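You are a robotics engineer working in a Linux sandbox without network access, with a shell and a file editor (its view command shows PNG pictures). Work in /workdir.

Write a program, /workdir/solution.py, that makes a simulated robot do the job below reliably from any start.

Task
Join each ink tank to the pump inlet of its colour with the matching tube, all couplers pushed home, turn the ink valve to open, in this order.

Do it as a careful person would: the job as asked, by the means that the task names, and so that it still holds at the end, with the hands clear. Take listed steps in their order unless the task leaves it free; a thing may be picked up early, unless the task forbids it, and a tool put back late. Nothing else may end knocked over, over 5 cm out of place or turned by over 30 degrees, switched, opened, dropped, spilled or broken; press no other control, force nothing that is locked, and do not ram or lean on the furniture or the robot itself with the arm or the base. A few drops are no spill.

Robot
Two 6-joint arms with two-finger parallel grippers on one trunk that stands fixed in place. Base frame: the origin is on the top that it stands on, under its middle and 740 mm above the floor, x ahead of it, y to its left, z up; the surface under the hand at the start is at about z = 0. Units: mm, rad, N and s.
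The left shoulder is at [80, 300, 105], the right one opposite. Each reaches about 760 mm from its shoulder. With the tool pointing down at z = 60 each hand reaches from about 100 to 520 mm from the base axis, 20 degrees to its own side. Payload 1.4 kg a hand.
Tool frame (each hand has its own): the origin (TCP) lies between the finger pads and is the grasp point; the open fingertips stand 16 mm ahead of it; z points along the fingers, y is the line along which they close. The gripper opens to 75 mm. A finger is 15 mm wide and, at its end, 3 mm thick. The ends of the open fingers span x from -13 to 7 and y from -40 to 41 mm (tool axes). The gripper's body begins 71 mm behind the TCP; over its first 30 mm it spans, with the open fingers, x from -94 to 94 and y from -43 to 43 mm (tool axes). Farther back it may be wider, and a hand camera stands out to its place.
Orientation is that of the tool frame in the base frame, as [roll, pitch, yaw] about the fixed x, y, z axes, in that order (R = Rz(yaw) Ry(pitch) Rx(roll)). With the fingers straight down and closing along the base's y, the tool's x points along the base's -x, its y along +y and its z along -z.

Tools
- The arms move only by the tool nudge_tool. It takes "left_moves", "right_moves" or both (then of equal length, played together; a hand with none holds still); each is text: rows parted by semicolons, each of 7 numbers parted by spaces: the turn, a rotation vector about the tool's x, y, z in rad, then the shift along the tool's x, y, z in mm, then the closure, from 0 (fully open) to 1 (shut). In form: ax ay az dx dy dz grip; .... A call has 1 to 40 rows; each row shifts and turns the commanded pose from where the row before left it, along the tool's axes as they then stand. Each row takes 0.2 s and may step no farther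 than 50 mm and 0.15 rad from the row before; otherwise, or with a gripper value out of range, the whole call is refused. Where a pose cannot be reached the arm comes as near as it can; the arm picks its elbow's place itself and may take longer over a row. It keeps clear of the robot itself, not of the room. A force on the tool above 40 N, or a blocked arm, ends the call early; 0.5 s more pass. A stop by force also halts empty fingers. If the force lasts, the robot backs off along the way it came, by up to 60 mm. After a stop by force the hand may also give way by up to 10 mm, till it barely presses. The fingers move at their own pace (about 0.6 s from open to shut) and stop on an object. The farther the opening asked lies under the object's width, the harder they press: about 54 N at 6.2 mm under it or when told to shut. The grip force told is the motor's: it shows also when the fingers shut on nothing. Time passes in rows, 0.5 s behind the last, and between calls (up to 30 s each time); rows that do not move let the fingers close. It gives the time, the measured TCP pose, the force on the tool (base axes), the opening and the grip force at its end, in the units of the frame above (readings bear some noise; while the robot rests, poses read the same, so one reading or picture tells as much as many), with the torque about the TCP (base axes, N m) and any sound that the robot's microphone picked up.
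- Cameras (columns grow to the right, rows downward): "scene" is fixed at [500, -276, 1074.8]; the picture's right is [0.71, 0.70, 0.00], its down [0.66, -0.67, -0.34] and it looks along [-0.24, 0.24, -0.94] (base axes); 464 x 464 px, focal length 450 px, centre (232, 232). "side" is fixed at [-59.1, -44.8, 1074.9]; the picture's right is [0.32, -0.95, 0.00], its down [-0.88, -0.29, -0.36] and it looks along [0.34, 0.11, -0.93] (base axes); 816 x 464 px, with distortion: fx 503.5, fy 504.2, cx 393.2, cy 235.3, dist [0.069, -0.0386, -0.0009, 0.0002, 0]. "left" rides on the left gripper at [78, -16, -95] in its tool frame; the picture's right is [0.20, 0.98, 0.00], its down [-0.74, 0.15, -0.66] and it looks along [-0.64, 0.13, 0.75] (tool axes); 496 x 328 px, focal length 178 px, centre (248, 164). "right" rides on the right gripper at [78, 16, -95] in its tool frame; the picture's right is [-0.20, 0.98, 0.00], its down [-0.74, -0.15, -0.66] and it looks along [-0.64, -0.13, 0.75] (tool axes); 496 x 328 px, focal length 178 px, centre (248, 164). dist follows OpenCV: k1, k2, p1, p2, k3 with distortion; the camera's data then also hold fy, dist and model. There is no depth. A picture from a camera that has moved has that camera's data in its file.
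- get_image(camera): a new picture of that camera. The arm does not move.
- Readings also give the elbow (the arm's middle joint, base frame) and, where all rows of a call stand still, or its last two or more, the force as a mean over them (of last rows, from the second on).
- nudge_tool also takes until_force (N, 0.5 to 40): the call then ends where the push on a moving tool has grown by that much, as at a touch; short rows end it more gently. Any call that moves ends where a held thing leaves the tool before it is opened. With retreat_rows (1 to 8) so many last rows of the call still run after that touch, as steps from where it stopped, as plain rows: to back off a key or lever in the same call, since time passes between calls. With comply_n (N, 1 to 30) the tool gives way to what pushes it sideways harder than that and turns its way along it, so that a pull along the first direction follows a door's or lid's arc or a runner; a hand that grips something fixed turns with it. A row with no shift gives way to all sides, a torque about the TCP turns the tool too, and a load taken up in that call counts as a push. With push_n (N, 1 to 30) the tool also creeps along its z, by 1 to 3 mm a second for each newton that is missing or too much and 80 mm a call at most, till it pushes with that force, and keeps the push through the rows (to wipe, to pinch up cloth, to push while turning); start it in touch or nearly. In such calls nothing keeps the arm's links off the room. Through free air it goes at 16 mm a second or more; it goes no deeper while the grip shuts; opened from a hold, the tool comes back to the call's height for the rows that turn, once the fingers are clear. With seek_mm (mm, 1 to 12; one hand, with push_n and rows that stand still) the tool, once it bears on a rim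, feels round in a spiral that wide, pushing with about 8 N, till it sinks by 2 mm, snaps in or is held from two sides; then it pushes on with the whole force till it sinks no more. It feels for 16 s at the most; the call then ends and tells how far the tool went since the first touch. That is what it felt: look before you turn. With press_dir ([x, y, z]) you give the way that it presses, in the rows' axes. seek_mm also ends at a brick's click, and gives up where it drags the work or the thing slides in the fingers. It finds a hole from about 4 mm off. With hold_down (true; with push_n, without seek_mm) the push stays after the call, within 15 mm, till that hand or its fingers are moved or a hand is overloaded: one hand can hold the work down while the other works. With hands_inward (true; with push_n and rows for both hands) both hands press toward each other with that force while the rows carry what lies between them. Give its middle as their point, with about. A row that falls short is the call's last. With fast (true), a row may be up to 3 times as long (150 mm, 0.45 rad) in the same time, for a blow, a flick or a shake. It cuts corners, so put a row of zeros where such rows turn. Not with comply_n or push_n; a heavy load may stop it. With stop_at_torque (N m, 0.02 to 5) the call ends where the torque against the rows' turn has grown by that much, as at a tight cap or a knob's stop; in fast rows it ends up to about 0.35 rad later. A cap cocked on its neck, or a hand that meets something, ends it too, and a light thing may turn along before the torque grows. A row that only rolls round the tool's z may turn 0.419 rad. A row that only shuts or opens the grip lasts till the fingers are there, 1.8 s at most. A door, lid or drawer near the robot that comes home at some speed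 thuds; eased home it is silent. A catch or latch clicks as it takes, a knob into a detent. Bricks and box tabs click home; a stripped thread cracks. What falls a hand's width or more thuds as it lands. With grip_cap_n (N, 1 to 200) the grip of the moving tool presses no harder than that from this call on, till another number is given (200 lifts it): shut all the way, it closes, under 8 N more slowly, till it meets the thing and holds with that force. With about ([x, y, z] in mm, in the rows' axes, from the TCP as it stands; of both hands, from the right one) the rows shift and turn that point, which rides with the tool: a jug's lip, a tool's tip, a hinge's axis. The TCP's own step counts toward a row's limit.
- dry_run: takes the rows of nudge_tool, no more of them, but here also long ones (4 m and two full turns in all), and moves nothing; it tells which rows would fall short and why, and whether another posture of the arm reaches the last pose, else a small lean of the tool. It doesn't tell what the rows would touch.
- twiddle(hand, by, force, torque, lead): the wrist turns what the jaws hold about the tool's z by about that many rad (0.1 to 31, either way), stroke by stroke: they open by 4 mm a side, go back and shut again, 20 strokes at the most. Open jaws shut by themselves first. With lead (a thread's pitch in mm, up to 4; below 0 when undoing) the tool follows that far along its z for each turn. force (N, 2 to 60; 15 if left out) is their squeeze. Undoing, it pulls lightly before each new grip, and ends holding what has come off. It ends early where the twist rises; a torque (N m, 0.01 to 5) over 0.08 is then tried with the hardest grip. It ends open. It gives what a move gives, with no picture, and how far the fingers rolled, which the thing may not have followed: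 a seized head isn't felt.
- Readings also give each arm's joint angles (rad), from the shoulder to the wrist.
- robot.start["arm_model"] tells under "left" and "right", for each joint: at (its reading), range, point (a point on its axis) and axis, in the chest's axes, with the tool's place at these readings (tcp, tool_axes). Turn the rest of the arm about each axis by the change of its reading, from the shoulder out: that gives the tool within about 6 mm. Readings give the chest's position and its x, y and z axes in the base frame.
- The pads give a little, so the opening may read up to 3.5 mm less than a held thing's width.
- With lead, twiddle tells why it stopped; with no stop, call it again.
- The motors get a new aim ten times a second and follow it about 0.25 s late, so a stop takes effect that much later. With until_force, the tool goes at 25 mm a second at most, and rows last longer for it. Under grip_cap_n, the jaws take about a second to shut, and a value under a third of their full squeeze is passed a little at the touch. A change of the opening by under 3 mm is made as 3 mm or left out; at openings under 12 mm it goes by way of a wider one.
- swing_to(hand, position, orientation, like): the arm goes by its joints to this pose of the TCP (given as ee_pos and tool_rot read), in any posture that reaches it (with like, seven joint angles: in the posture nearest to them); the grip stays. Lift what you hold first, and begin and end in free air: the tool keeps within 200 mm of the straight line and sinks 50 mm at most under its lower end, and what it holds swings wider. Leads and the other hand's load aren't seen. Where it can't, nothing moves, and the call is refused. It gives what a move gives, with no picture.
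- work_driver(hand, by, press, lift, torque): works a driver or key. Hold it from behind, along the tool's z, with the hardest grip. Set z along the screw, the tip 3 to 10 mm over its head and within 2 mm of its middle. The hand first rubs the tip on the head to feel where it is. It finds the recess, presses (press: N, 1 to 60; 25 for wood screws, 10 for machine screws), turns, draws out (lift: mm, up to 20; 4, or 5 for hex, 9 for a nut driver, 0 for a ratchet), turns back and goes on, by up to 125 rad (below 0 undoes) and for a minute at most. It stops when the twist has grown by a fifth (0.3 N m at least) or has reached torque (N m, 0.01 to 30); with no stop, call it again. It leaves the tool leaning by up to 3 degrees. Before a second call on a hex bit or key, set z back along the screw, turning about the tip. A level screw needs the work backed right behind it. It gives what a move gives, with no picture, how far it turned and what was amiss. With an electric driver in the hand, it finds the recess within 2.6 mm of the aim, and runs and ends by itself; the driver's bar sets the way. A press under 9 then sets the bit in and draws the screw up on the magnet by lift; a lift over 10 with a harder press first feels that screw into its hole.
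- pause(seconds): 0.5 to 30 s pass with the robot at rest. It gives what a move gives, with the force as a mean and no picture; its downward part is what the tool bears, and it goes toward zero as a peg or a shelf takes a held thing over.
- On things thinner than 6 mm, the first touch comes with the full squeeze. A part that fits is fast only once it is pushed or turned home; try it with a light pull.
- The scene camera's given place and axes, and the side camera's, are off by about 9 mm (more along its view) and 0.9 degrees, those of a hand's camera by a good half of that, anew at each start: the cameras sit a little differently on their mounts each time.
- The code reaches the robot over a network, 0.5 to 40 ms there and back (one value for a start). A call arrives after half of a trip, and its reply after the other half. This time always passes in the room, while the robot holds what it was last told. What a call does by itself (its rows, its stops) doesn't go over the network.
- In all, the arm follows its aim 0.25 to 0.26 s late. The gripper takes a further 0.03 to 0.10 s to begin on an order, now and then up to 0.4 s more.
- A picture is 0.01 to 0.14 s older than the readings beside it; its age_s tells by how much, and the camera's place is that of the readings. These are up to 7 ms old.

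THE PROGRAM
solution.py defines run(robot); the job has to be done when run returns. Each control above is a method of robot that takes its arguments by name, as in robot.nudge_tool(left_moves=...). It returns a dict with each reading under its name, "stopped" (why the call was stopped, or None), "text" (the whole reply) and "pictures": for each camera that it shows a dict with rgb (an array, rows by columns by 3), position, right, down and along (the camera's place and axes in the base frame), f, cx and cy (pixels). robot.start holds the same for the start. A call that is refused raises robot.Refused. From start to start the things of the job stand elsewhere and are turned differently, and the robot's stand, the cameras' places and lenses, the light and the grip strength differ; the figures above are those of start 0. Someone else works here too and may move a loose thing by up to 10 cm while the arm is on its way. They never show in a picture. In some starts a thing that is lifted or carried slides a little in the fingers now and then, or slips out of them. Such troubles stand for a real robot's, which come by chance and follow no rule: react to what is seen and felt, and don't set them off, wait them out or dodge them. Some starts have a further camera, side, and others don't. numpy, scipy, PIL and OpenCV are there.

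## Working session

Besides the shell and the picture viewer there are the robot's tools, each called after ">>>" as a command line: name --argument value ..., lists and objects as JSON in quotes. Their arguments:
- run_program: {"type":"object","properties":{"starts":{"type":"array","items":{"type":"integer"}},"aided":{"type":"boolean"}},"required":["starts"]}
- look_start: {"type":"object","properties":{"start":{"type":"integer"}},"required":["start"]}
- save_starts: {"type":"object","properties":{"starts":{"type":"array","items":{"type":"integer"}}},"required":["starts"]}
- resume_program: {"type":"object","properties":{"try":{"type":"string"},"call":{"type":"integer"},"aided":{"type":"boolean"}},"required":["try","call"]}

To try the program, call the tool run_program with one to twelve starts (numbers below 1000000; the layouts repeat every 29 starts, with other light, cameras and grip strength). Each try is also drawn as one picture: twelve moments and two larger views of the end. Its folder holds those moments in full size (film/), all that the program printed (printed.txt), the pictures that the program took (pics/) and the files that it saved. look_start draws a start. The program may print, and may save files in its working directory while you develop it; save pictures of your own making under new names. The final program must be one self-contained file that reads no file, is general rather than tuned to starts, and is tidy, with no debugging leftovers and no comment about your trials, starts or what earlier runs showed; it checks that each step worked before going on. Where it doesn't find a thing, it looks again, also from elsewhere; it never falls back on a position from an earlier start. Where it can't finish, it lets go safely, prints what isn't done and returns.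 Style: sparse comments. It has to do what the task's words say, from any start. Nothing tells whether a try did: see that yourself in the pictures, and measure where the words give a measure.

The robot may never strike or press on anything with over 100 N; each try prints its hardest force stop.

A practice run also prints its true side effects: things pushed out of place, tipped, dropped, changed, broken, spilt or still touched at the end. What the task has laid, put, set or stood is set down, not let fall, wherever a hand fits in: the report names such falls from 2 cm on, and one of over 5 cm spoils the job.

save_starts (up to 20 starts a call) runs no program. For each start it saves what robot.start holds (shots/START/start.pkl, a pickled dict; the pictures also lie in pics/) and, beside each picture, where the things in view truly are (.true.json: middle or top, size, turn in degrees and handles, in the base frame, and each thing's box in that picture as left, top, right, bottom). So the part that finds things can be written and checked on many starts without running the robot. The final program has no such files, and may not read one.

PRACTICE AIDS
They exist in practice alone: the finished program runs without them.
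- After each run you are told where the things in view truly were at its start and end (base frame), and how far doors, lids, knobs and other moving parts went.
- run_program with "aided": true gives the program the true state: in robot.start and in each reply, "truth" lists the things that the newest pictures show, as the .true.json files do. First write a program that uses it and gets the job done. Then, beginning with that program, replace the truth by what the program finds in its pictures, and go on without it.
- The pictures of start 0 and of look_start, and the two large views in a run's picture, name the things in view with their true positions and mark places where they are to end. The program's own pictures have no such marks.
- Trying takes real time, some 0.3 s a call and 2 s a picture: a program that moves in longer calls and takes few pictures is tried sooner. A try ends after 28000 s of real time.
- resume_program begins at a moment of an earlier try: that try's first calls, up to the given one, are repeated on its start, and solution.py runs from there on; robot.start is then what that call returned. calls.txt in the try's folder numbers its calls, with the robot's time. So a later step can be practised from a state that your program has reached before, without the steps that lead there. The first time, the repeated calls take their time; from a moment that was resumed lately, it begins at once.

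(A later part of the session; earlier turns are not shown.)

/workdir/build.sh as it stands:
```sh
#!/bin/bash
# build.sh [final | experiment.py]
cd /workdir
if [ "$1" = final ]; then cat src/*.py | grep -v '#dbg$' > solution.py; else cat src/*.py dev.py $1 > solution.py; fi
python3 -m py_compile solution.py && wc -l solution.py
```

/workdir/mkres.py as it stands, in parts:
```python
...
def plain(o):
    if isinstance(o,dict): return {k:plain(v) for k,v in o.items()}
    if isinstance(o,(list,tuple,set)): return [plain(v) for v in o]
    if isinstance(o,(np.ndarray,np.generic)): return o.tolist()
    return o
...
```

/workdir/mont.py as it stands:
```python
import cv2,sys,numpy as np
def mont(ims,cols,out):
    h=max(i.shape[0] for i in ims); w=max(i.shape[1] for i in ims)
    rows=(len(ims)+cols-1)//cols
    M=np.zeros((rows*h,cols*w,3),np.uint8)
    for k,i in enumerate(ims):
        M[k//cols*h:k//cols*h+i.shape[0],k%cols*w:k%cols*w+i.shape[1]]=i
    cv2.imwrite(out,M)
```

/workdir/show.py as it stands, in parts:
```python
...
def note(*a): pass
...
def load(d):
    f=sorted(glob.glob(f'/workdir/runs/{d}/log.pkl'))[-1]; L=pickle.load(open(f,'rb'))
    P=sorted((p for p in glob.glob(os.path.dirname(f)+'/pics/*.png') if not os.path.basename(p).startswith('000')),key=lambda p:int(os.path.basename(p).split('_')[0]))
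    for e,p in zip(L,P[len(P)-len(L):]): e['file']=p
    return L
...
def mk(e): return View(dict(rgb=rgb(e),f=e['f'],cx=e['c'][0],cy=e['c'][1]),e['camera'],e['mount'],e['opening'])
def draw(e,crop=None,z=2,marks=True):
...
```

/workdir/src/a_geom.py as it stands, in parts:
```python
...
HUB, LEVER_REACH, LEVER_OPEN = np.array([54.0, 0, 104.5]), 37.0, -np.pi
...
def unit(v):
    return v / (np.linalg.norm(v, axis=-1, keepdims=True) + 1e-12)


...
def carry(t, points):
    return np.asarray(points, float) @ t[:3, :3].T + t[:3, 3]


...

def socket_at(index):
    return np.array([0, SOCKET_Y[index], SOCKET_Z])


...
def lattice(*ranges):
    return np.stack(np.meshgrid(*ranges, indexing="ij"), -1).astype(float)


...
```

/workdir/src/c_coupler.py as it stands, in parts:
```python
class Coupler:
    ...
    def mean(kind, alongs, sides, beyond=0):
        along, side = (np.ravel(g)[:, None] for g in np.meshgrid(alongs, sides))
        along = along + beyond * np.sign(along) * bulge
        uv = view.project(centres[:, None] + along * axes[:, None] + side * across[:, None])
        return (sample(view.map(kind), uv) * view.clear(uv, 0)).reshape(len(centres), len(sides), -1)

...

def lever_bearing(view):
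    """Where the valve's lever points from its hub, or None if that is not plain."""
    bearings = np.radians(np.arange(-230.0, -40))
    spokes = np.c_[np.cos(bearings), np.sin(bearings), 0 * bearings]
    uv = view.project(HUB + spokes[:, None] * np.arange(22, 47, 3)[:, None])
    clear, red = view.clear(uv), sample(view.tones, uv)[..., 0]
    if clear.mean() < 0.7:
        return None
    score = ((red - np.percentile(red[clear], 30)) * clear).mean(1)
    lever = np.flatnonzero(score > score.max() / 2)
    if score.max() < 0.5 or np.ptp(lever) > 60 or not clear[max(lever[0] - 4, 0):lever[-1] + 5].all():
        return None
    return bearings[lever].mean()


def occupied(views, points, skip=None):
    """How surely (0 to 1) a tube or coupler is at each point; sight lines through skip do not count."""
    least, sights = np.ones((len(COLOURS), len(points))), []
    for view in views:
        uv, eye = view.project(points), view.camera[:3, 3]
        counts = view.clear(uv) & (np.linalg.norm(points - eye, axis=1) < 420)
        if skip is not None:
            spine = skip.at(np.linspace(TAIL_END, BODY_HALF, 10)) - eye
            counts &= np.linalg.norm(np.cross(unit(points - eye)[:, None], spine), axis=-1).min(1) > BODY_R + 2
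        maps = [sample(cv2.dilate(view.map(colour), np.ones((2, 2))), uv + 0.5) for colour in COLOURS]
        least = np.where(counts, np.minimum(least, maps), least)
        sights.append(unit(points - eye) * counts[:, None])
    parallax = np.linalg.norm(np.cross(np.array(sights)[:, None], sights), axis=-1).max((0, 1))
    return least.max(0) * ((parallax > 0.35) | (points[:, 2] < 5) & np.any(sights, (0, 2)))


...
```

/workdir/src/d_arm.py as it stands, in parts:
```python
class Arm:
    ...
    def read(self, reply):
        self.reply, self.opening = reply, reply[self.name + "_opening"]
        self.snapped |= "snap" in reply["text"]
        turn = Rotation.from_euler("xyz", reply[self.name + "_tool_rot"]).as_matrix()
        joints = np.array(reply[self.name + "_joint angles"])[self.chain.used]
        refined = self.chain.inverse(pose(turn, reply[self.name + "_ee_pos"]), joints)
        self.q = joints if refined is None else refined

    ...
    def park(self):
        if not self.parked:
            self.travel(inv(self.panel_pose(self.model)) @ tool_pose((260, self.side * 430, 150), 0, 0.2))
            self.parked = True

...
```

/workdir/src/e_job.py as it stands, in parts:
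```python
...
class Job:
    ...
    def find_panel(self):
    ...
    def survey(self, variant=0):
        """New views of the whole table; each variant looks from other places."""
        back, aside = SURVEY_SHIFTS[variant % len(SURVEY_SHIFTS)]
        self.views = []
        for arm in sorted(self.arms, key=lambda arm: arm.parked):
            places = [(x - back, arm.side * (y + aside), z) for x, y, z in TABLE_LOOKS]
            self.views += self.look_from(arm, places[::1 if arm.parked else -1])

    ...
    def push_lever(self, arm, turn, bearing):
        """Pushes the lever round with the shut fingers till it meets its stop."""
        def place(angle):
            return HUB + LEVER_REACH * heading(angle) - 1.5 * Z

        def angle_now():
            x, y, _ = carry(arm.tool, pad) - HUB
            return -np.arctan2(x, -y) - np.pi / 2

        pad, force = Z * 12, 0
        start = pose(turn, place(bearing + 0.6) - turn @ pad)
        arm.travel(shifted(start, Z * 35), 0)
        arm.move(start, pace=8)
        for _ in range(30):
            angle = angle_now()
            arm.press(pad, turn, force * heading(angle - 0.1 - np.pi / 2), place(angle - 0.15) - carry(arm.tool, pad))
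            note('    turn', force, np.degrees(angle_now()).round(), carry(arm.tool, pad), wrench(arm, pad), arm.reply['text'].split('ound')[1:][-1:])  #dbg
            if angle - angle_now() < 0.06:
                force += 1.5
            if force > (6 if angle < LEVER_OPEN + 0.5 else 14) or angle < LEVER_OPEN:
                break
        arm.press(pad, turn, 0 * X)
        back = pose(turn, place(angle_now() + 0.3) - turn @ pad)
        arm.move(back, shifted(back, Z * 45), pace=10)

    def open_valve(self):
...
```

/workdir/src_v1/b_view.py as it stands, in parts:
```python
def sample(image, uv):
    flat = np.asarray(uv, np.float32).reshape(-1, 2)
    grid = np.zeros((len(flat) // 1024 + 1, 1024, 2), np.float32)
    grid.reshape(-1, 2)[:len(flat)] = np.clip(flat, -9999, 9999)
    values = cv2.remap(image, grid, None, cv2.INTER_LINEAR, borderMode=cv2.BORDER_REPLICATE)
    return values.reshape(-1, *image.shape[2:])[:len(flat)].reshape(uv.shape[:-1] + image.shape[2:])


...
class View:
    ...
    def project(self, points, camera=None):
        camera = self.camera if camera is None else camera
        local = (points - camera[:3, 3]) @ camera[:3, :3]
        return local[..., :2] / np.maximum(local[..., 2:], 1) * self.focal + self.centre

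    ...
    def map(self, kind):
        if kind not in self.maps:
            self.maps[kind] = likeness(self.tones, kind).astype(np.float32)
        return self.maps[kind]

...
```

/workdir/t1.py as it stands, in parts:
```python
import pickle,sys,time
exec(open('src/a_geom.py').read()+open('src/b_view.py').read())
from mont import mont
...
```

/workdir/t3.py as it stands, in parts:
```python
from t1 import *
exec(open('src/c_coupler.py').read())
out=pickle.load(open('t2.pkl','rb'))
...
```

```bash
cd /workdir; cat > e9.py <<'E'
from mock import *
ims=[]
for d,k in (('017_start34',3),('017_start55',7),('017_start29',3),('017_start45',5)):
    e=[e for e in load(d) if abs(e['camera'][1,3])<130][k]; v=mk(e)
    e['marks']=[]; im=draw(e,None,3)
    for p in v.project(HUB+np.array([[0,0,0],[0,-46,0],[-46,0,0]])): cv2.circle(im,tuple(int(x) for x in (p+.5)*3),3,(255,0,0),-1)
    ims.append(im[200:800,400:1130]); print(e['camera'][:3,3],e['tracked'])
mont(ims,2,'v/a.png')
E
python3 e9.py
```

```text
Traceback (most recent call last):
  File "/workdir/e9.py", line 7, in <module>
    ims.append(im[200:800,400:1130]); print(e['camera'][:3,3],e['tracked'])
                                                              ~^^^^^^^^^^^
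KeyError: 'tracked'
```

View /workdir/v/a.png

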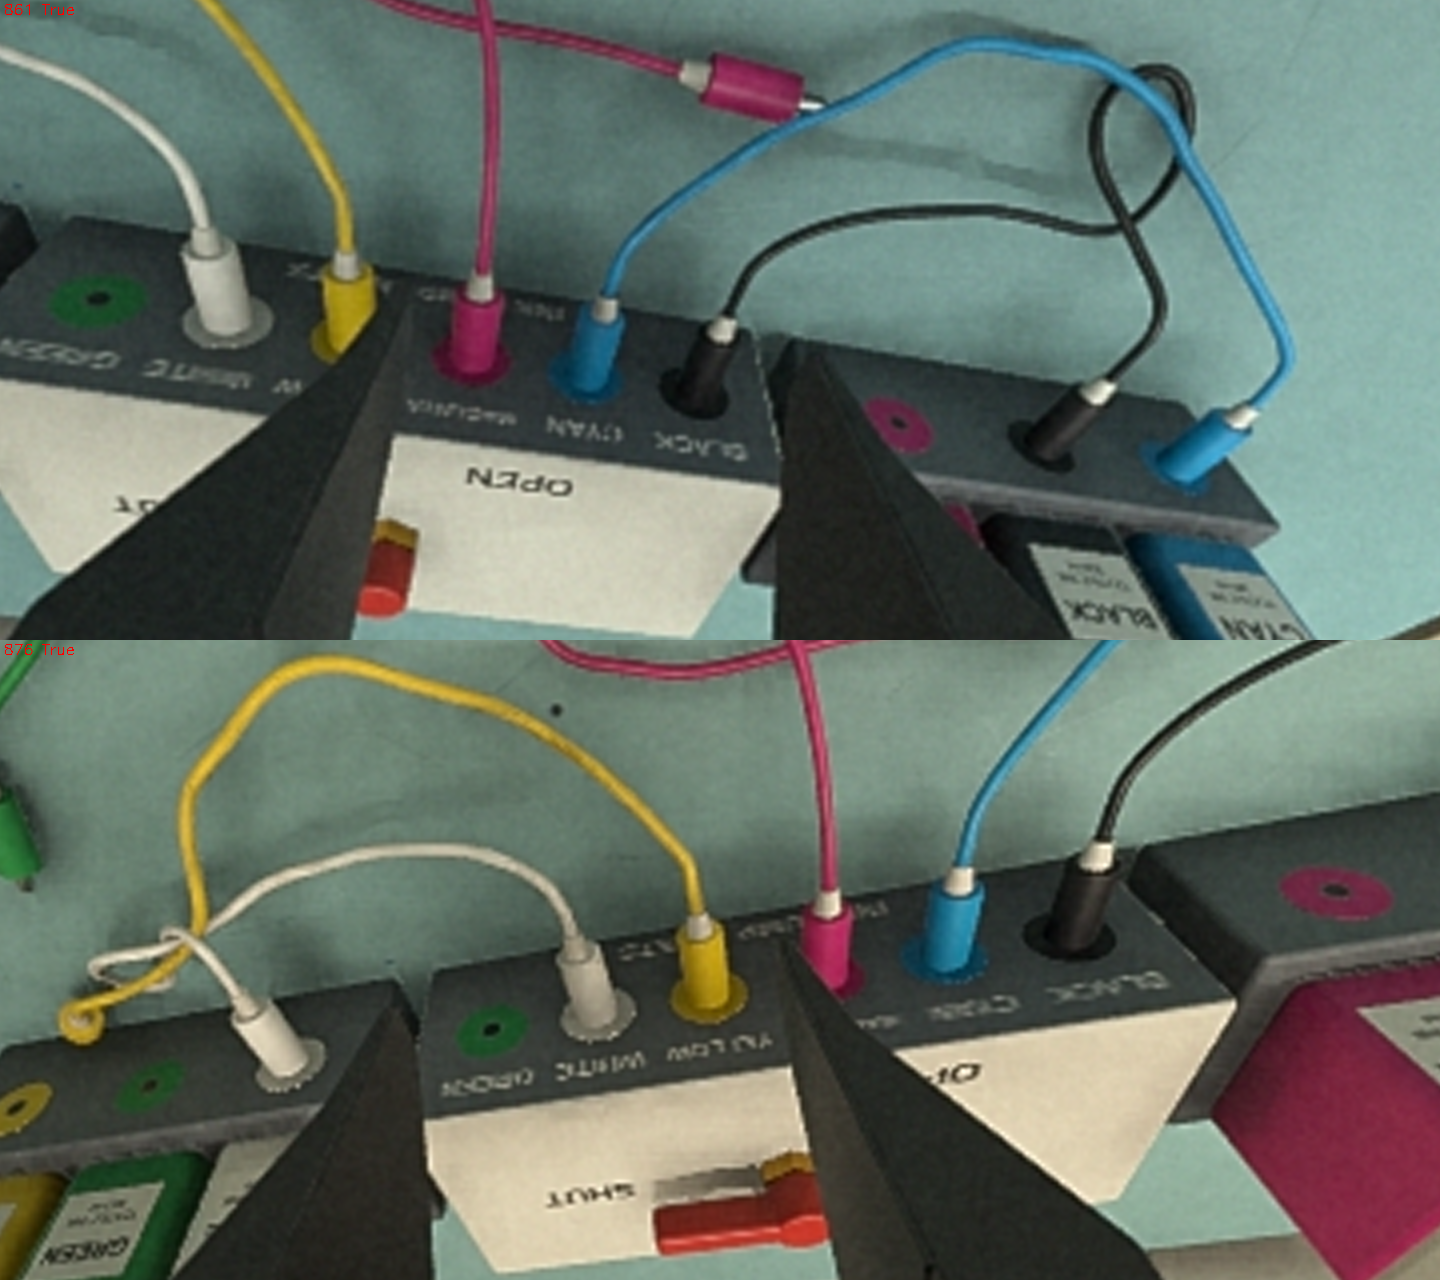

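```bash
cd /workdir; sed -i "s/,e\['tracked'\])/)/; s/ims.append(im\[200:800,400:1130\])/ims.append(cv2.resize(im[200:800,400:1130],None,fx=.6,fy=.6))/" e9.py; python3 e9.py
```

```text
[-84.8 -13.8 241.3]
[-95.1   4.8 244.8]
[-101.8   -9.2  249.6]
[-102.4   -8.4  247.7]
```

View /workdir/v/a.png

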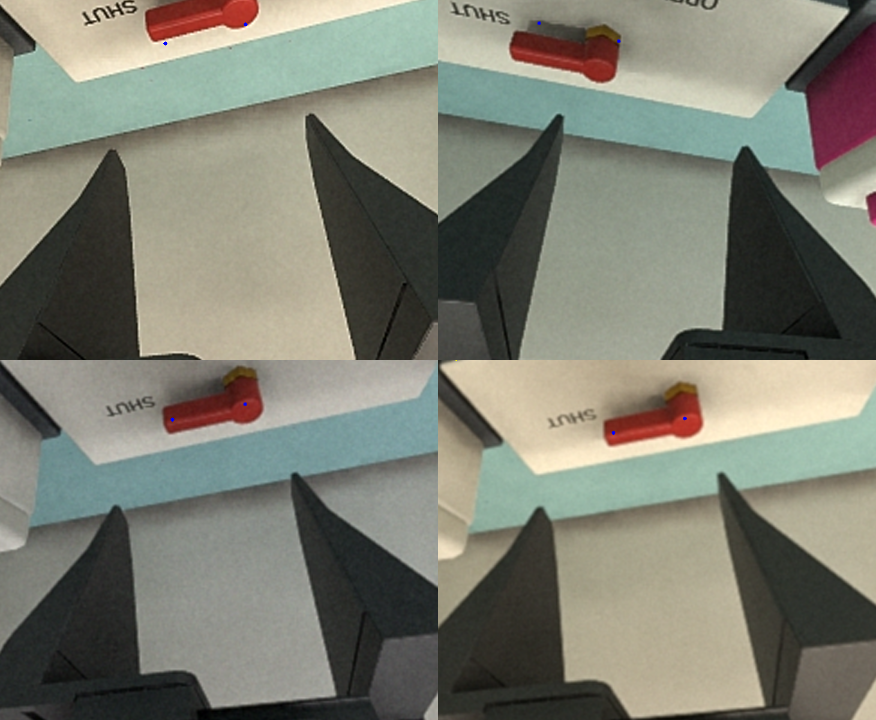

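```bash
cd /workdir; python3 - <<'E'
p='src/c_coupler.py'; s=open(p).read()
a=s.index('def lever_bearing'); b=s.index('def occupied')
s=s[:a]+'''def lever_bearing(view):
    """Where the valve's lever points from its hub, or None if that is not plain."""
    offsets = lattice(np.arange(-70, 31), np.arange(-70, 31), (0,))[:, :, 0]
    uv = view.project(HUB + offsets)
    clear, red = view.clear(uv), sample(view.tones, uv)[..., 0]
    if clear.mean() < 0.5:
        return None
    low, high = np.percentile(red[clear], (40, 97))
    mask = (clear & (red > (low + high) / 2)).astype(np.uint8)
    labels = cv2.connectedComponents(mask)[1]
    lever = labels == np.bincount(labels.ravel(), mask.ravel()).argmax()
    if high - low < 0.5 or not clear[cv2.dilate(lever.astype(np.uint8), np.ones((5, 5))) > 0].all():
        return None
    points = offsets[lever]
    along = np.linalg.eigh(np.cov(points.T))[1][:, -1]
    along *= np.sign(along @ points.mean(0))
    for _ in range(3):
        ends = [points[abs(points @ along - radius) < 6] for radius in (22, 40)]
        if min(map(len, ends)) < 50:
            return None
        along = unit(ends[0].mean(0) + ends[1].mean(0))
        note(np.degrees(np.arctan2(*(ends[1].mean(0) - ends[0].mean(0))[1::-1])))  #dbg
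    if unit(ends[1].mean(0) - ends[0].mean(0)) @ along < 0.985:
        return None
    return -np.arctan2(along[0], -along[1]) - np.pi / 2


'''+s[b:]
open(p,'w').write(s)
E
cat > e9.py <<'E'
from mock import *
import show
N=[]
show.note=lambda a:N.append(a)
for d in sorted(glob.glob('runs/017_*'))+['runs/019_start55']:
    L=load(d[5:]); out=[]
    for e in L:
        if abs(e['camera'][1,3])<130:
            o=lever_bearing(mk(e))
            if o: out.append((round(np.degrees(o)),round(N[-1]),int(e['camera'][0,3]),int(e['camera'][2,3])))
    print(d,out[:14])
E
python3 e9.py | tr -d ' '
```

```text
runs/017_start29[(-89,-91,-101,249)]
runs/017_start31[(-94,-89,-268,215),(-92,-90,-234,237),(-89,-89,-105,249)]
runs/017_start34[(-92,-89,-255,211),(-93,-88,-226,225)]
runs/017_start36[(-94,-86,-259,208),(-92,-88,-225,233),(-89,-90,-107,240)]
runs/017_start38[(-94,-87,-254,212),(-93,-91,-221,229),(-89,-89,-99,245)]
runs/017_start41[(-93,-88,-265,216),(-90,-90,-110,248)]
runs/017_start43[(-91,-90,-228,231),(-90,-89,-107,241)]
runs/017_start45[(-96,-84,-263,217),(-90,-89,-102,247)]
runs/017_start48[(-93,-90,-261,215),(-90,-90,-101,245)]
runs/017_start50[(-91,-89,-213,227),(-90,-89,-103,237)]
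runs/017_start52[(-91,-91,-224,230),(-90,-91,-101,241)]
runs/017_start55[(-91,-91,-108,245)]
runs/019_start55[]
```

```bash
cd /workdir; sed -i '/note(np.degrees(np.arctan2(\*(ends/d' src/c_coupler.py; cat > x3.py <<'E'
def experiment(robot):
    job=Job(robot); job.find_panel(); job.survey(); job.open_valve()
    for a in job.arms: a.park()
E
./build.sh x3.py
```

```text
1573 solution.py
```

>>> run_program --starts '[34,36]'

```text
start 34: the program ran to its end; ended at 122 s after 92 calls; force stops 0; side effects: none; picture: runs/022_start34/film.png
truly, at the start (base frame, mm): magenta ink tube middle [205.0, 254.0, 4.0]; magenta coupler middle [311.0, 250.0, 8.0], turned -110.0 degrees; magenta coupler middle [290.0, 190.0, 8.0], turned -111.0 degrees; cyan ink tube middle [280.0, 190.0, 3.0]; cyan coupler middle [384.0, 203.0, 8.0], turned -101.0 degrees; cyan coupler middle [372.0, 140.0, 8.0], turned -101.0 degrees; white ink tube middle [210.0, 57.0, 3.0]; white coupler middle [316.0, 64.0, 8.0], turned -104.0 degrees; white coupler middle [300.0, 2.0, 8.0], turned -104.0 degrees; black ink tube middle [241.0, -115.0, 3.0]; black coupler middle [333.0, -62.0, 8.0], turned -77.0 degrees; black coupler middle [347.0, -124.0, 8.0], turned -77.0 degrees; yellow ink tube middle [261.0, -219.0, 3.0]; yellow coupler middle [356.0, -172.0, 8.0], turned -81.0 degrees; yellow coupler middle [366.0, -235.0, 8.0], turned -81.0 degrees; green ink tube middle [252.0, -322.0, 3.0]
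truly, at the end (base frame, mm): magenta ink tube middle [205.0, 254.0, 4.0]; magenta coupler middle [311.0, 250.0, 8.0], turned -110.0 degrees; magenta coupler middle [290.0, 190.0, 8.0], turned -111.0 degrees; cyan ink tube middle [280.0, 190.0, 3.0]; cyan coupler middle [384.0, 203.0, 8.0], turned -101.0 degrees; cyan coupler middle [372.0, 140.0, 8.0], turned -101.0 degrees; white ink tube middle [210.0, 57.0, 3.0]; white coupler middle [316.0, 64.0, 8.0], turned -104.0 degrees; white coupler middle [300.0, 2.0, 8.0], turned -104.0 degrees; black ink tube middle [241.0, -115.0, 3.0]; black coupler middle [333.0, -62.0, 8.0], turned -77.0 degrees; black coupler middle [347.0, -124.0, 8.0], turned -77.0 degrees; yellow ink tube middle [261.0, -219.0, 3.0]; yellow coupler middle [356.0, -172.0, 8.0], turned -81.0 degrees; yellow coupler middle [366.0, -235.0, 8.0], turned -81.0 degrees; green ink tube middle [252.0, -322.0, 3.0]
CRASH

start 36: the program ran to its end; ended at 104 s after 80 calls; force stops 0; side effects: none; picture: runs/022_start36/film.png
truly, at the start (base frame, mm): magenta ink tube middle [288.0, 303.0, 3.0]; magenta coupler middle [386.0, 342.0, 8.0], turned -86.0 degrees; magenta coupler middle [391.0, 278.0, 8.0], turned -86.0 degrees; cyan ink tube middle [169.0, 47.0, 3.0]; cyan coupler middle [272.0, 73.0, 8.0], turned -94.0 degrees; cyan coupler middle [268.0, 9.0, 8.0], turned -94.0 degrees; white ink tube middle [293.0, 17.0, 3.0]; white coupler middle [399.0, 20.0, 8.0], turned -106.0 degrees; white coupler middle [381.0, -41.0, 8.0], turned -106.0 degrees; black ink tube middle [235.0, -154.0, 3.0]; black coupler middle [332.0, -100.0, 8.0], turned -76.0 degrees; black coupler middle [337.0, -181.0, 8.0], turned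 -87.0 degrees; yellow ink tube middle [277.0, -246.0, 3.0]; yellow coupler middle [386.0, -238.0, 8.0], turned -99.0 degrees; yellow coupler middle [366.0, -294.0, 8.0], turned -101.0 degrees; green ink tube middle [200.0, -406.0, 3.0]
truly, at the end (base frame, mm): magenta ink tube middle [288.0, 303.0, 3.0]; magenta coupler middle [386.0, 342.0, 8.0], turned -86.0 degrees; magenta coupler middle [391.0, 278.0, 8.0], turned -86.0 degrees; cyan ink tube middle [169.0, 47.0, 3.0]; cyan coupler middle [272.0, 73.0, 8.0], turned -94.0 degrees; cyan coupler middle [268.0, 9.0, 8.0], turned -94.0 degrees; white ink tube middle [293.0, 17.0, 3.0]; white coupler middle [399.0, 20.0, 8.0], turned -106.0 degrees; white coupler middle [381.0, -41.0, 8.0], turned -106.0 degrees; black ink tube middle [235.0, -154.0, 3.0]; black coupler middle [332.0, -100.0, 8.0], turned -76.0 degrees; black coupler middle [337.0, -181.0, 8.0], turned -87.0 degrees; yellow ink tube middle [277.0, -246.0, 3.0]; yellow coupler middle [386.0, -238.0, 8.0], turned -99.0 degrees; yellow coupler middle [366.0, -294.0, 8.0], turned -101.0 degrees; green ink tube middle [200.0, -406.0, 3.0]
CRASH
```

```bash
cd /workdir; cut -c1-170 runs/022_start34/out.txt runs/022_start36/out.txt
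```

```text
[44]   lever -91.19649561882264
[47]     turn 0 -73.0 [ 46.2 -26.3 107.5] [ 5.2  1.3  0.7 -0.   0.   0. ] []
[48]     turn 1.5 -85.0 [ 50.6 -38.4 102.4] [-1.8 -1.7 -1.6  0.  -0.1 -0. ] []
[49]     turn 1.5 -76.0 [ 43.9 -39.2  94.7] [ 1.5  1.6  1.3 -0.   0.   0. ] []
[50]     turn 3.0 -73.0 [ 41.  -41.3  96.6] [-0.3  0.4 -0.1 -0.  -0.  -0. ] []
[51]     turn 4.5 -67.0 [ 35.  -44.3  94.7] [ 1.  -0.7  0.2  0.   0.  -0.1] []
[52]     turn 6.0 -63.0 [ 29.2 -48.2  90.1] [-2.5 -2.1 -1.4  0.  -0.1  0. ] []
[53]     turn 7.5 -62.0 [ 26.9 -50.2  89.4] [-0.5  0.9  0.7 -0.  -0.  -0. ] []
[54]     turn 9.0 -60.0 [ 24.7 -51.5  89.1] [-0.4  0.5 -0.2  0.  -0.1 -0. ] []
[55]     turn 10.5 -60.0 [ 22.2 -54.2  88.7] [-0.2  1.2  1.4 -0.  -0.1  0. ] []
[56]     turn 12.0 -59.0 [ 20.6 -55.3  88.6] [-0.7  0.9  1.8  0.1 -0.1 -0. ] []
[57]     turn 13.5 -57.0 [ 16.9 -57.9  88.7] [ 2.9  3.4  3.  -0.  -0.  -0.1] []
[61]   lever -47.2280518663636
[64]     turn 0 -36.0 [ 40.3  -9.8 106.9] [ 6.1 -0.5  1.1  0.   0.1  0. ] []
[65]     turn 1.5 -123.0 [ 74.8 -32.3 100.2] [-2.9 -1.1 -0.8  0.  -0.1  0. ] []
[66]     turn 1.5 -40.0 [ 26.7 -23.1  99.3] [ 2.6  1.2  0.7 -0.   0.1  0. ] []
[67]     turn 3.0 -107.0 [ 66.6 -40.2  97.5] [-3.  -1.6 -1.2  0.  -0.  -0. ] []
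[68]     turn 3.0 -43.0 [ 25.8 -26.7  92.6] [ 3.   1.6  1.7 -0.   0.1 -0. ] []
[69]     turn 4.5 -94.0 [ 57.5 -46.3  90.5] [-3.2 -1.4 -0.3  0.  -0.1 -0. ] []
[70]     turn 4.5 -49.0 [ 24.9 -33.5  89.9] [ 1.6  1.9  0.8 -0.   0.   0. ] []
[71]     turn 6.0 -79.0 [ 43.6 -51.4  89.3] [-0.6 -0.5  0.6  0.  -0.   0. ] []
[72]     turn 6.0 -67.0 [ 34.6 -45.2  89.7] [ 3.2  0.5  2.2 -0.   0.1 -0. ] []
[73]     turn 7.5 -63.0 [ 28.7 -49.2  89.2] [-1.3 -0.5  0.  -0.  -0.  -0. ] []
[74]     turn 9.0 -61.0 [ 25.9 -51.4  89.1] [ 0.1 -0.6  0.8  0.  -0.  -0. ] []
[75]     turn 10.5 -61.0 [ 24.  -53.3  89. ] [ 1.7 -0.3  2.7  0.   0.   0. ] []
[76]     turn 12.0 -59.0 [ 20.6 -55.7  88.4] [ 0.5 -0.3  1.5  0.  -0.  -0. ] []
[77]     turn 13.5 -58.0 [ 18.  -58.6  88.3] [ 2.5  2.3  2.8  0.  -0.1 -0. ] []
[81]   lever -17.890886649036837
[84]     turn 0 -260.0 [ 57.2  19.  112.6] [ 3.5  2.2  2.4 -0.   0.1 -0. ] []
[88]   lever -18.82916836921856
[91]     turn 0 35.0 [ 30.1  16.5 102.8] [ 2.   1.2  0.3 -0.  -0.1  0. ] []
[92] Traceback (most recent call last):
  File "solution.py", line 1568, in run
    try: (globals().get('experiment') or run_real)(Proxy(robot))
         ~~~~~~~~~~~~~~~~~~~~~~~~~~~~~~~~~~~~~~~~~^^^^^^^^^^^^^^
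  File "solution.py", line 1572, in experiment
    job=Job(robot); job.find_panel(); job.survey(); job.open_valve()
                                                    ~~~~~~~~~~~~~~^^
  File "solution.py", line 1517, in open_valve
    self.push_lever(arm, turn, bearing)
    ~~~~~~~~~~~~~~~^^^^^^^^^^^^^^^^^^^^
  File "solution.py", line 1508, in push_lever
    arm.move(back, shifted(back, Z * 45), pace=10)
    ~~~~~~~~^^^^^^^^^^^^^^^^^^^^^^^^^^^^^^^^^^^^^^
  File "solution.py", line 950, in move
    commands = self.commands(targets, pace)
  File "solution.py", line 940, in commands
    raise Trouble(f"the {self.name} arm cannot reach that pose")
<run_path>.Trouble: the right arm cannot reach that pose

[92] END 91 cpu 4
[44]   lever -91.3833383141289
[47]     turn 0 -76.0 [ 47.3 -27.8 106. ] [ 4.4  1.3  0.4 -0.   0.   0. ] []
[48]     turn 1.5 -81.0 [ 47.8 -38.3 102.6] [-3.3 -0.9 -1.7  0.  -0.1 -0. ] []
[49]     turn 1.5 -79.0 [ 46.7 -37.8 103.4] [ 0.   0.5  0.2  0.  -0.   0. ] []
[50]     turn 3.0 -68.0 [ 38.8 -38.6 101.8] [ 1.2  0.5  0.5 -0.  -0.  -0. ] []
[51]     turn 4.5 -67.0 [ 35.8 -43.7  99.4] [-1.6 -0.4 -0.9 -0.  -0.   0. ] []
[52]     turn 6.0 -61.0 [ 27.2 -48.   96.8] [-1.  -0.8  0.2  0.  -0.1 -0. ] []
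[53]     turn 7.5 -58.0 [ 20.  -53.8  94. ] [-0.6 -0.2 -0.1  0.  -0.  -0. ] []
[54]     turn 9.0 -55.0 [ 13.6 -58.7  92.7] [-1.9 -0.5 -0.5  0.  -0.  -0. ] []
[55]     turn 10.5 -54.0 [  6.5 -66.2  90.9] [-2.1  0.6 -0.1  0.  -0.  -0. ] []
[56]     turn 12.0 -52.0 [ -0.4 -70.6  91.1] [-0.9  0.6 -0.5  0.  -0.  -0. ] []
[57]     turn 13.5 -53.0 [ -4.9 -77.9  91.2] [ 0.1 -1.6 -0.3  0.   0.   0. ] []
[61]   lever -49.0346144999838
[64]     turn 0 -51.0 [ 45.4 -10.6 109. ] [ 6.6 -0.5  1.5 -0.   0.1  0. ] []
[65]     turn 1.5 -105.0 [ 63.8 -36.1 103.1] [-2.9 -1.3 -1.   0.  -0.   0. ] []
[66]     turn 1.5 -55.0 [ 31.1 -32.8  96.9] [ 1.4  0.7 -0.6 -0.   0.   0. ] []
[67]     turn 3.0 -86.0 [ 51.  -41.1  98. ] [-2.6 -0.9 -0.7  0.  -0.  -0. ] []
[68]     turn 3.0 -62.0 [ 33.  -40.1  93.9] [ 1.2 -0.1  0.1  0.  -0.  -0. ] []
[69]     turn 4.5 -69.0 [ 36.5 -45.3  95.4] [-1.   0.3 -0.2  0.  -0.  -0. ] []
[70]     turn 4.5 -66.0 [ 33.8 -44.5  93.1] [ 0.7  0.1 -0.3 -0.   0.  -0. ] []
[71]     turn 6.0 -59.0 [ 24.9 -49.3  91.8] [-1.3 -0.9  0.   0.  -0.   0. ] []
[72]     turn 7.5 -59.0 [ 21.6 -53.1  92.5] [-1.  -0.5 -0.3 -0.  -0.  -0. ] []
[73]     turn 9.0 -55.0 [ 12.9 -58.7  92.1] [ 1.4  0.  -0.5  0.  -0.   0. ] []
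[74]     turn 10.5 -55.0 [  7.4 -66.7  89.3] [-3.2 -0.9 -0.8  0.  -0.1 -0. ] []
[75]     turn 12.0 -52.0 [ -0.4 -70.4  88.9] [ 0.8  1.3  0.7 -0.   0.   0. ] []
[76]     turn 13.5 -52.0 [ -6.7 -78.6  90.4] [-1.8 -0.8 -0.2 -0.  -0.  -0. ] []
[80]   lever -22.305044582677283
[80] Traceback (most recent call last):
  File "solution.py", line 1568, in run
    try: (globals().get('experiment') or run_real)(Proxy(robot))
         ~~~~~~~~~~~~~~~~~~~~~~~~~~~~~~~~~~~~~~~~~^^^^^^^^^^^^^^
  File "solution.py", line 1572, in experiment
    job=Job(robot); job.find_panel(); job.survey(); job.open_valve()
                                                    ~~~~~~~~~~~~~~^^
  File "solution.py", line 1517, in open_valve
    self.push_lever(arm, turn, bearing)
    ~~~~~~~~~~~~~~~^^^^^^^^^^^^^^^^^^^^
  File "solution.py", line 1496, in push_lever
    arm.travel(shifted(start, Z * 35), 0)
    ~~~~~~~~~~^^^^^^^^^^^^^^^^^^^^^^^^^^^
  File "solution.py", line 965, in travel
    self.move(*self.route(target), opening=opening)
    ~~~~~~~~~^^^^^^^^^^^^^^^^^^^^^^^^^^^^^^^^^^^^^^
  File "solution.py", line 950, in move
    commands = self.commands(targets, pace)
  File "solution.py", line 940, in commands
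    raise Trouble(f"the {self.name} arm cannot reach that pose")
<run_path>.Trouble: the right arm cannot reach that pose

[80] END 78 cpu 4
```

```bash
cd /workdir; python3 - <<'E'
def sub(p,*pairs):
    s=open(p).read()
    for a,b in pairs:
        assert s.count(a)==1,(p,a,s.count(a))
        s=s.replace(a,b)
    open(p,'w').write(s)
sub('src/c_coupler.py',("    return -np.arctan2(along[0], -along[1]) - np.pi / 2\n","    return bearing_of(along)\n"))
sub('src/a_geom.py',("def socket_at(",'''def bearing_of(v):
    """The yaw of a direction, from -270 to 90 degrees."""
    return np.arctan2(v[0], -v[1]) - np.pi / 2


def socket_at('''))
sub('src/e_job.py',('''            x, y, _ = carry(arm.tool, pad) - HUB
            return -np.arctan2(x, -y) - np.pi / 2
''','''            return bearing_of(carry(arm.tool, pad) - HUB)
'''),(", arm.reply['text'].split('ound')[1:][-1:])",", arm.reply['text'].split('left_ee')[0][:80], arm.reply['text'].split('chest axes')[-1][50:150])"))
E
cat > sub.py <<'E'
def sub(p,*pairs):
    p='/workdir/src/'+p; s=open(p).read()
    for a,b in pairs:
        assert s.count(a)==1,(p,a,s.count(a))
        s=s.replace(a,b)
    open(p,'w').write(s)
E
./build.sh x3.py
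```

```text
1577 solution.py
```

>>> run_program --starts '[34]'

```text
start 34: the program ran to its end; ended at 81 s after 67 calls; force stops 0; side effects: none; picture: runs/023_start34/film.png
truly, at the start (base frame, mm): magenta ink tube middle [205.0, 254.0, 4.0]; magenta coupler middle [311.0, 250.0, 8.0], turned -110.0 degrees; magenta coupler middle [290.0, 190.0, 8.0], turned -111.0 degrees; cyan ink tube middle [280.0, 190.0, 3.0]; cyan coupler middle [384.0, 203.0, 8.0], turned -101.0 degrees; cyan coupler middle [372.0, 140.0, 8.0], turned -101.0 degrees; white ink tube middle [210.0, 57.0, 3.0]; white coupler middle [316.0, 64.0, 8.0], turned -104.0 degrees; white coupler middle [300.0, 2.0, 8.0], turned -104.0 degrees; black ink tube middle [241.0, -115.0, 3.0]; black coupler middle [333.0, -62.0, 8.0], turned -77.0 degrees; black coupler middle [347.0, -124.0, 8.0], turned -77.0 degrees; yellow ink tube middle [261.0, -219.0, 3.0]; yellow coupler middle [356.0, -172.0, 8.0], turned -81.0 degrees; yellow coupler middle [366.0, -235.0, 8.0], turned -81.0 degrees; green ink tube middle [252.0, -322.0, 3.0]
truly, at the end (base frame, mm): magenta ink tube middle [205.0, 254.0, 4.0]; magenta coupler middle [311.0, 250.0, 8.0], turned -110.0 degrees; magenta coupler middle [290.0, 190.0, 8.0], turned -111.0 degrees; cyan ink tube middle [280.0, 190.0, 3.0]; cyan coupler middle [384.0, 203.0, 8.0], turned -101.0 degrees; cyan coupler middle [372.0, 140.0, 8.0], turned -101.0 degrees; white ink tube middle [210.0, 57.0, 3.0]; white coupler middle [316.0, 64.0, 8.0], turned -104.0 degrees; white coupler middle [300.0, 2.0, 8.0], turned -104.0 degrees; black ink tube middle [241.0, -115.0, 3.0]; black coupler middle [333.0, -62.0, 8.0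], turned -77.0 degrees; black coupler middle [347.0, -124.0, 8.0], turned -77.0 degrees; yellow ink tube middle [261.0, -219.0, 3.0]; yellow coupler middle [356.0, -172.0, 8.0], turned -81.0 degrees; yellow coupler middle [366.0, -235.0, 8.0], turned -81.0 degrees; green ink tube middle [252.0, -322.0, 3.0]
```

```bash
cd /workdir; cut -c1-200 runs/023_start34/out.txt | grep -v '^$'; python3 show.py 023_start34 "list(range(43,200))" "(100,0,400,220)" 2 x
```

```text
[44]   lever -88.80398442789287
[47]     turn 0 -54.0 [ 77.  -31.4  98.8] [ 3.2  0.4  1.8 -0.   0.1 -0. ] t: 54.1
 0]]
[48]     turn 1.5 -58.0 [ 74.9 -32.9 100. ] [ 3.9  2.7  1.9  0.   0.1 -0. ] t: 55.2
 0]]
[49]     turn 1.5 -61.0 [ 72.3 -33.3 100.6] [ 0.6  0.4 -0.1 -0.   0.   0. ] t: 56.3
 0]]
[50]     turn 1.5 -65.0 [ 70.1 -33.9 101.5] [ 3.4  2.1  0.9 -0.1  0.1 -0. ] t: 57.5
 0]]
[51]     turn 3.0 -69.0 [ 67.4 -35.1 101.6] [ 3.7  0.5  0.1  0.   0.  -0. ] t: 58.6
 0]]
[52]     turn 3.0 -70.0 [ 66.5 -34.9 101.8] [4.5 0.6 0.1 0.  0.  0. ] t: 59.7
 0]]
[53]     turn 4.5 -80.0 [ 60.1 -36.  101.4] [ 3.4  2.1  1.6 -0.   0.  -0. ] t: 60.8
 0]]
[54]     turn 4.5 -94.0 [ 51.6 -34.4 102. ] [ 4.7  1.7  0.8 -0.   0.1 -0. ] t: 61.9
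 0]]
[55]     turn 4.5 -110.0 [ 42.4 -31.6 102.2] [3.5 0.  0.7 0.  0.1 0. ] t: 63.0
 0]]
[56]     turn 4.5 -131.0 [ 32.4 -25.1 102.4] [4.9 0.4 1.4 0.  0.  0. ] t: 64.2
 0]]
[57]     turn 4.5 -153.0 [ 24.8 -14.9 102.6] [ 4.  -0.8  0.9  0.   0.1  0. ] t: 65.3
 0]]
[58]     turn 4.5 -159.0 [ 22.8 -11.8 103.4] [ 2.5 -3.6  1.   0.   0.  -0.1] t: 66.6
 0]]
[59]     turn 4.5 -164.0 [ 21.7  -9.5 103.3] [ 1.1 -4.9 -2.7  0.1  0.  -0. ] t: 67.7
 0]]
[60]     turn 4.5 -166.0 [ 20.9  -8.  103.6] [ 0.7 -4.9 -2.4  0.   0.  -0. ] t: 68.9
 0]]
[61]     turn 6.0 -171.0 [ 19.8  -5.3 103.7] [ 1.4 -6.9  0.3  0.1 -0.  -0. ] t: 70.0
 0]]
[62]     turn 6.0 -171.0 [ 19.9  -5.2 103.6] [ 0.1 -7.3 -1.7  0.1 -0.  -0.1] t: 71.1
 0]]
[66]   lever -179.74953031623863
[67] END 80 cpu 4
```

View /workdir/v/a.png

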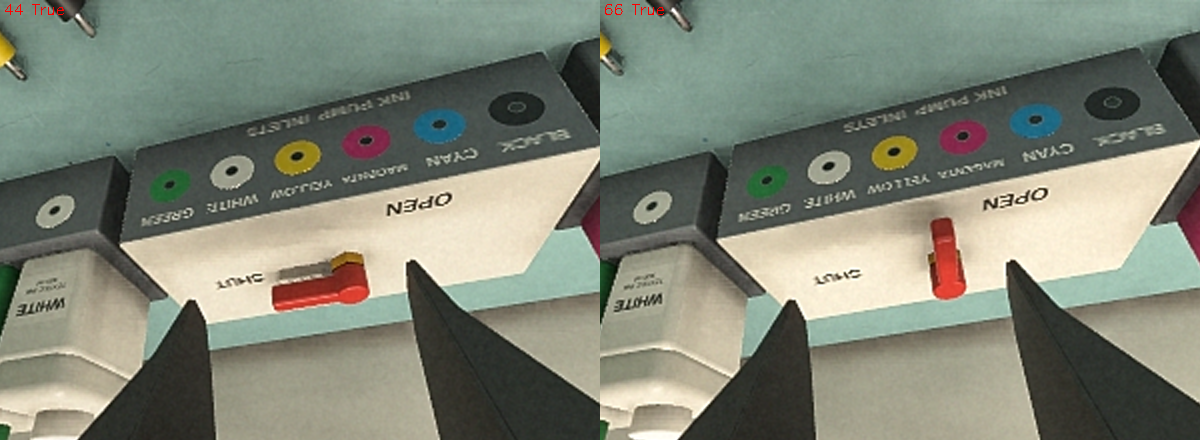

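```bash
cd /workdir && ls && wc -l src/*.py && cat build.sh && cat dev.py
```

```text
__pycache__
ba.pkl
ba.py
ba2.py
boot.py
boot2.py
boot3.pkl
boot3.py
build.sh
cs.py
dev.py
e1.py
e2.py
e3.py
e4.py
e5.py
e6.py
e7.py
e8.py
e9.py
ex1.py
ex2.py
ex3.py
ex4.py
ex5.py
exlib.py
fr.py
kin.py
mkres.py
mock.py
mont.py
pics
res.py
runs
shots
show.py
solution.py
src
src_v1
start0
sub.py
t1.py
t2.pkl
t2.py
t3.py
t4.py
t5.py
t6.py
tips.py
trk.py
v
x1.py
x2.py
x3.py
  214 src/a_geom.py
  273 src/b_view.py
  361 src/c_coupler.py
  217 src/d_arm.py
  475 src/e_job.py
 1540 total
#!/bin/bash
# build.sh [final | experiment.py]
cd /workdir
if [ "$1" = final ]; then cat src/*.py | grep -v '#dbg$' > solution.py; else cat src/*.py dev.py $1 > solution.py; fi
python3 -m py_compile solution.py && wc -l solution.py


import pickle, time, traceback
np.set_printoptions(precision=1, suppress=True, linewidth=200)
LOG = []; CALLS = [0]
def note(*a):
    with open('out.txt', 'a') as f: print(f'[{CALLS[0]}]', *a, file=f)
def dg(d): return np.r_[d[:3], np.degrees(d[3:])]
def cs(c): return f'{c.colour} {c.centre} yaw {np.degrees(c.yaw):.0f} pit {np.degrees(np.arcsin(c.axis[2])):.1f} q {c.quality:.2f}'
def wrench(a, p):
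    f = np.array(a.reply[a.name + '_wrist_force']); return np.r_[f, np.array(a.reply[a.name + '_ft_torque']) - np.cross(a.tool[:3, :3] @ p, f) / 1000]
def keep(a, v): LOG.append(dict(n=CALLS[0], arm=a.name, view=v, q=a.q.copy(), command=a.command.copy(), model=a.model.copy(), local=a.local.copy(), plugged=set(a.panel.plugged), marks=[]))
def mark(c): LOG[-1]['marks'].append((c.colour, c.centre, c.axis, c.quality))
def dump():
    L = []
    for e in LOG:
        e = dict(e); v = e.pop('view')
        e.update(camera=v.camera, tracked=getattr(v, 'tracked', None), mount=v.mount, opening=v.opening, f=v.focal, c=v.centre + .5)
        L.append(e)
    pickle.dump(L, open('log.pkl', 'wb'))
class Proxy:
    def __init__(self, r): self.r = r; self.start = r.start; self.Refused = r.Refused
    def __getattr__(self, k):
        f = getattr(self.r, k)
        def g(**kw):
            CALLS[0] += 1
            return f(**kw)
        return g
run_real = run
def run(robot):
    t = time.time()
    try: (globals().get('experiment') or run_real)(Proxy(robot))
    except Exception: note(traceback.format_exc()); print('CRASH')
    finally: note('END', round(time.time() - t), 'cpu', round(time.process_time())); dump()
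```

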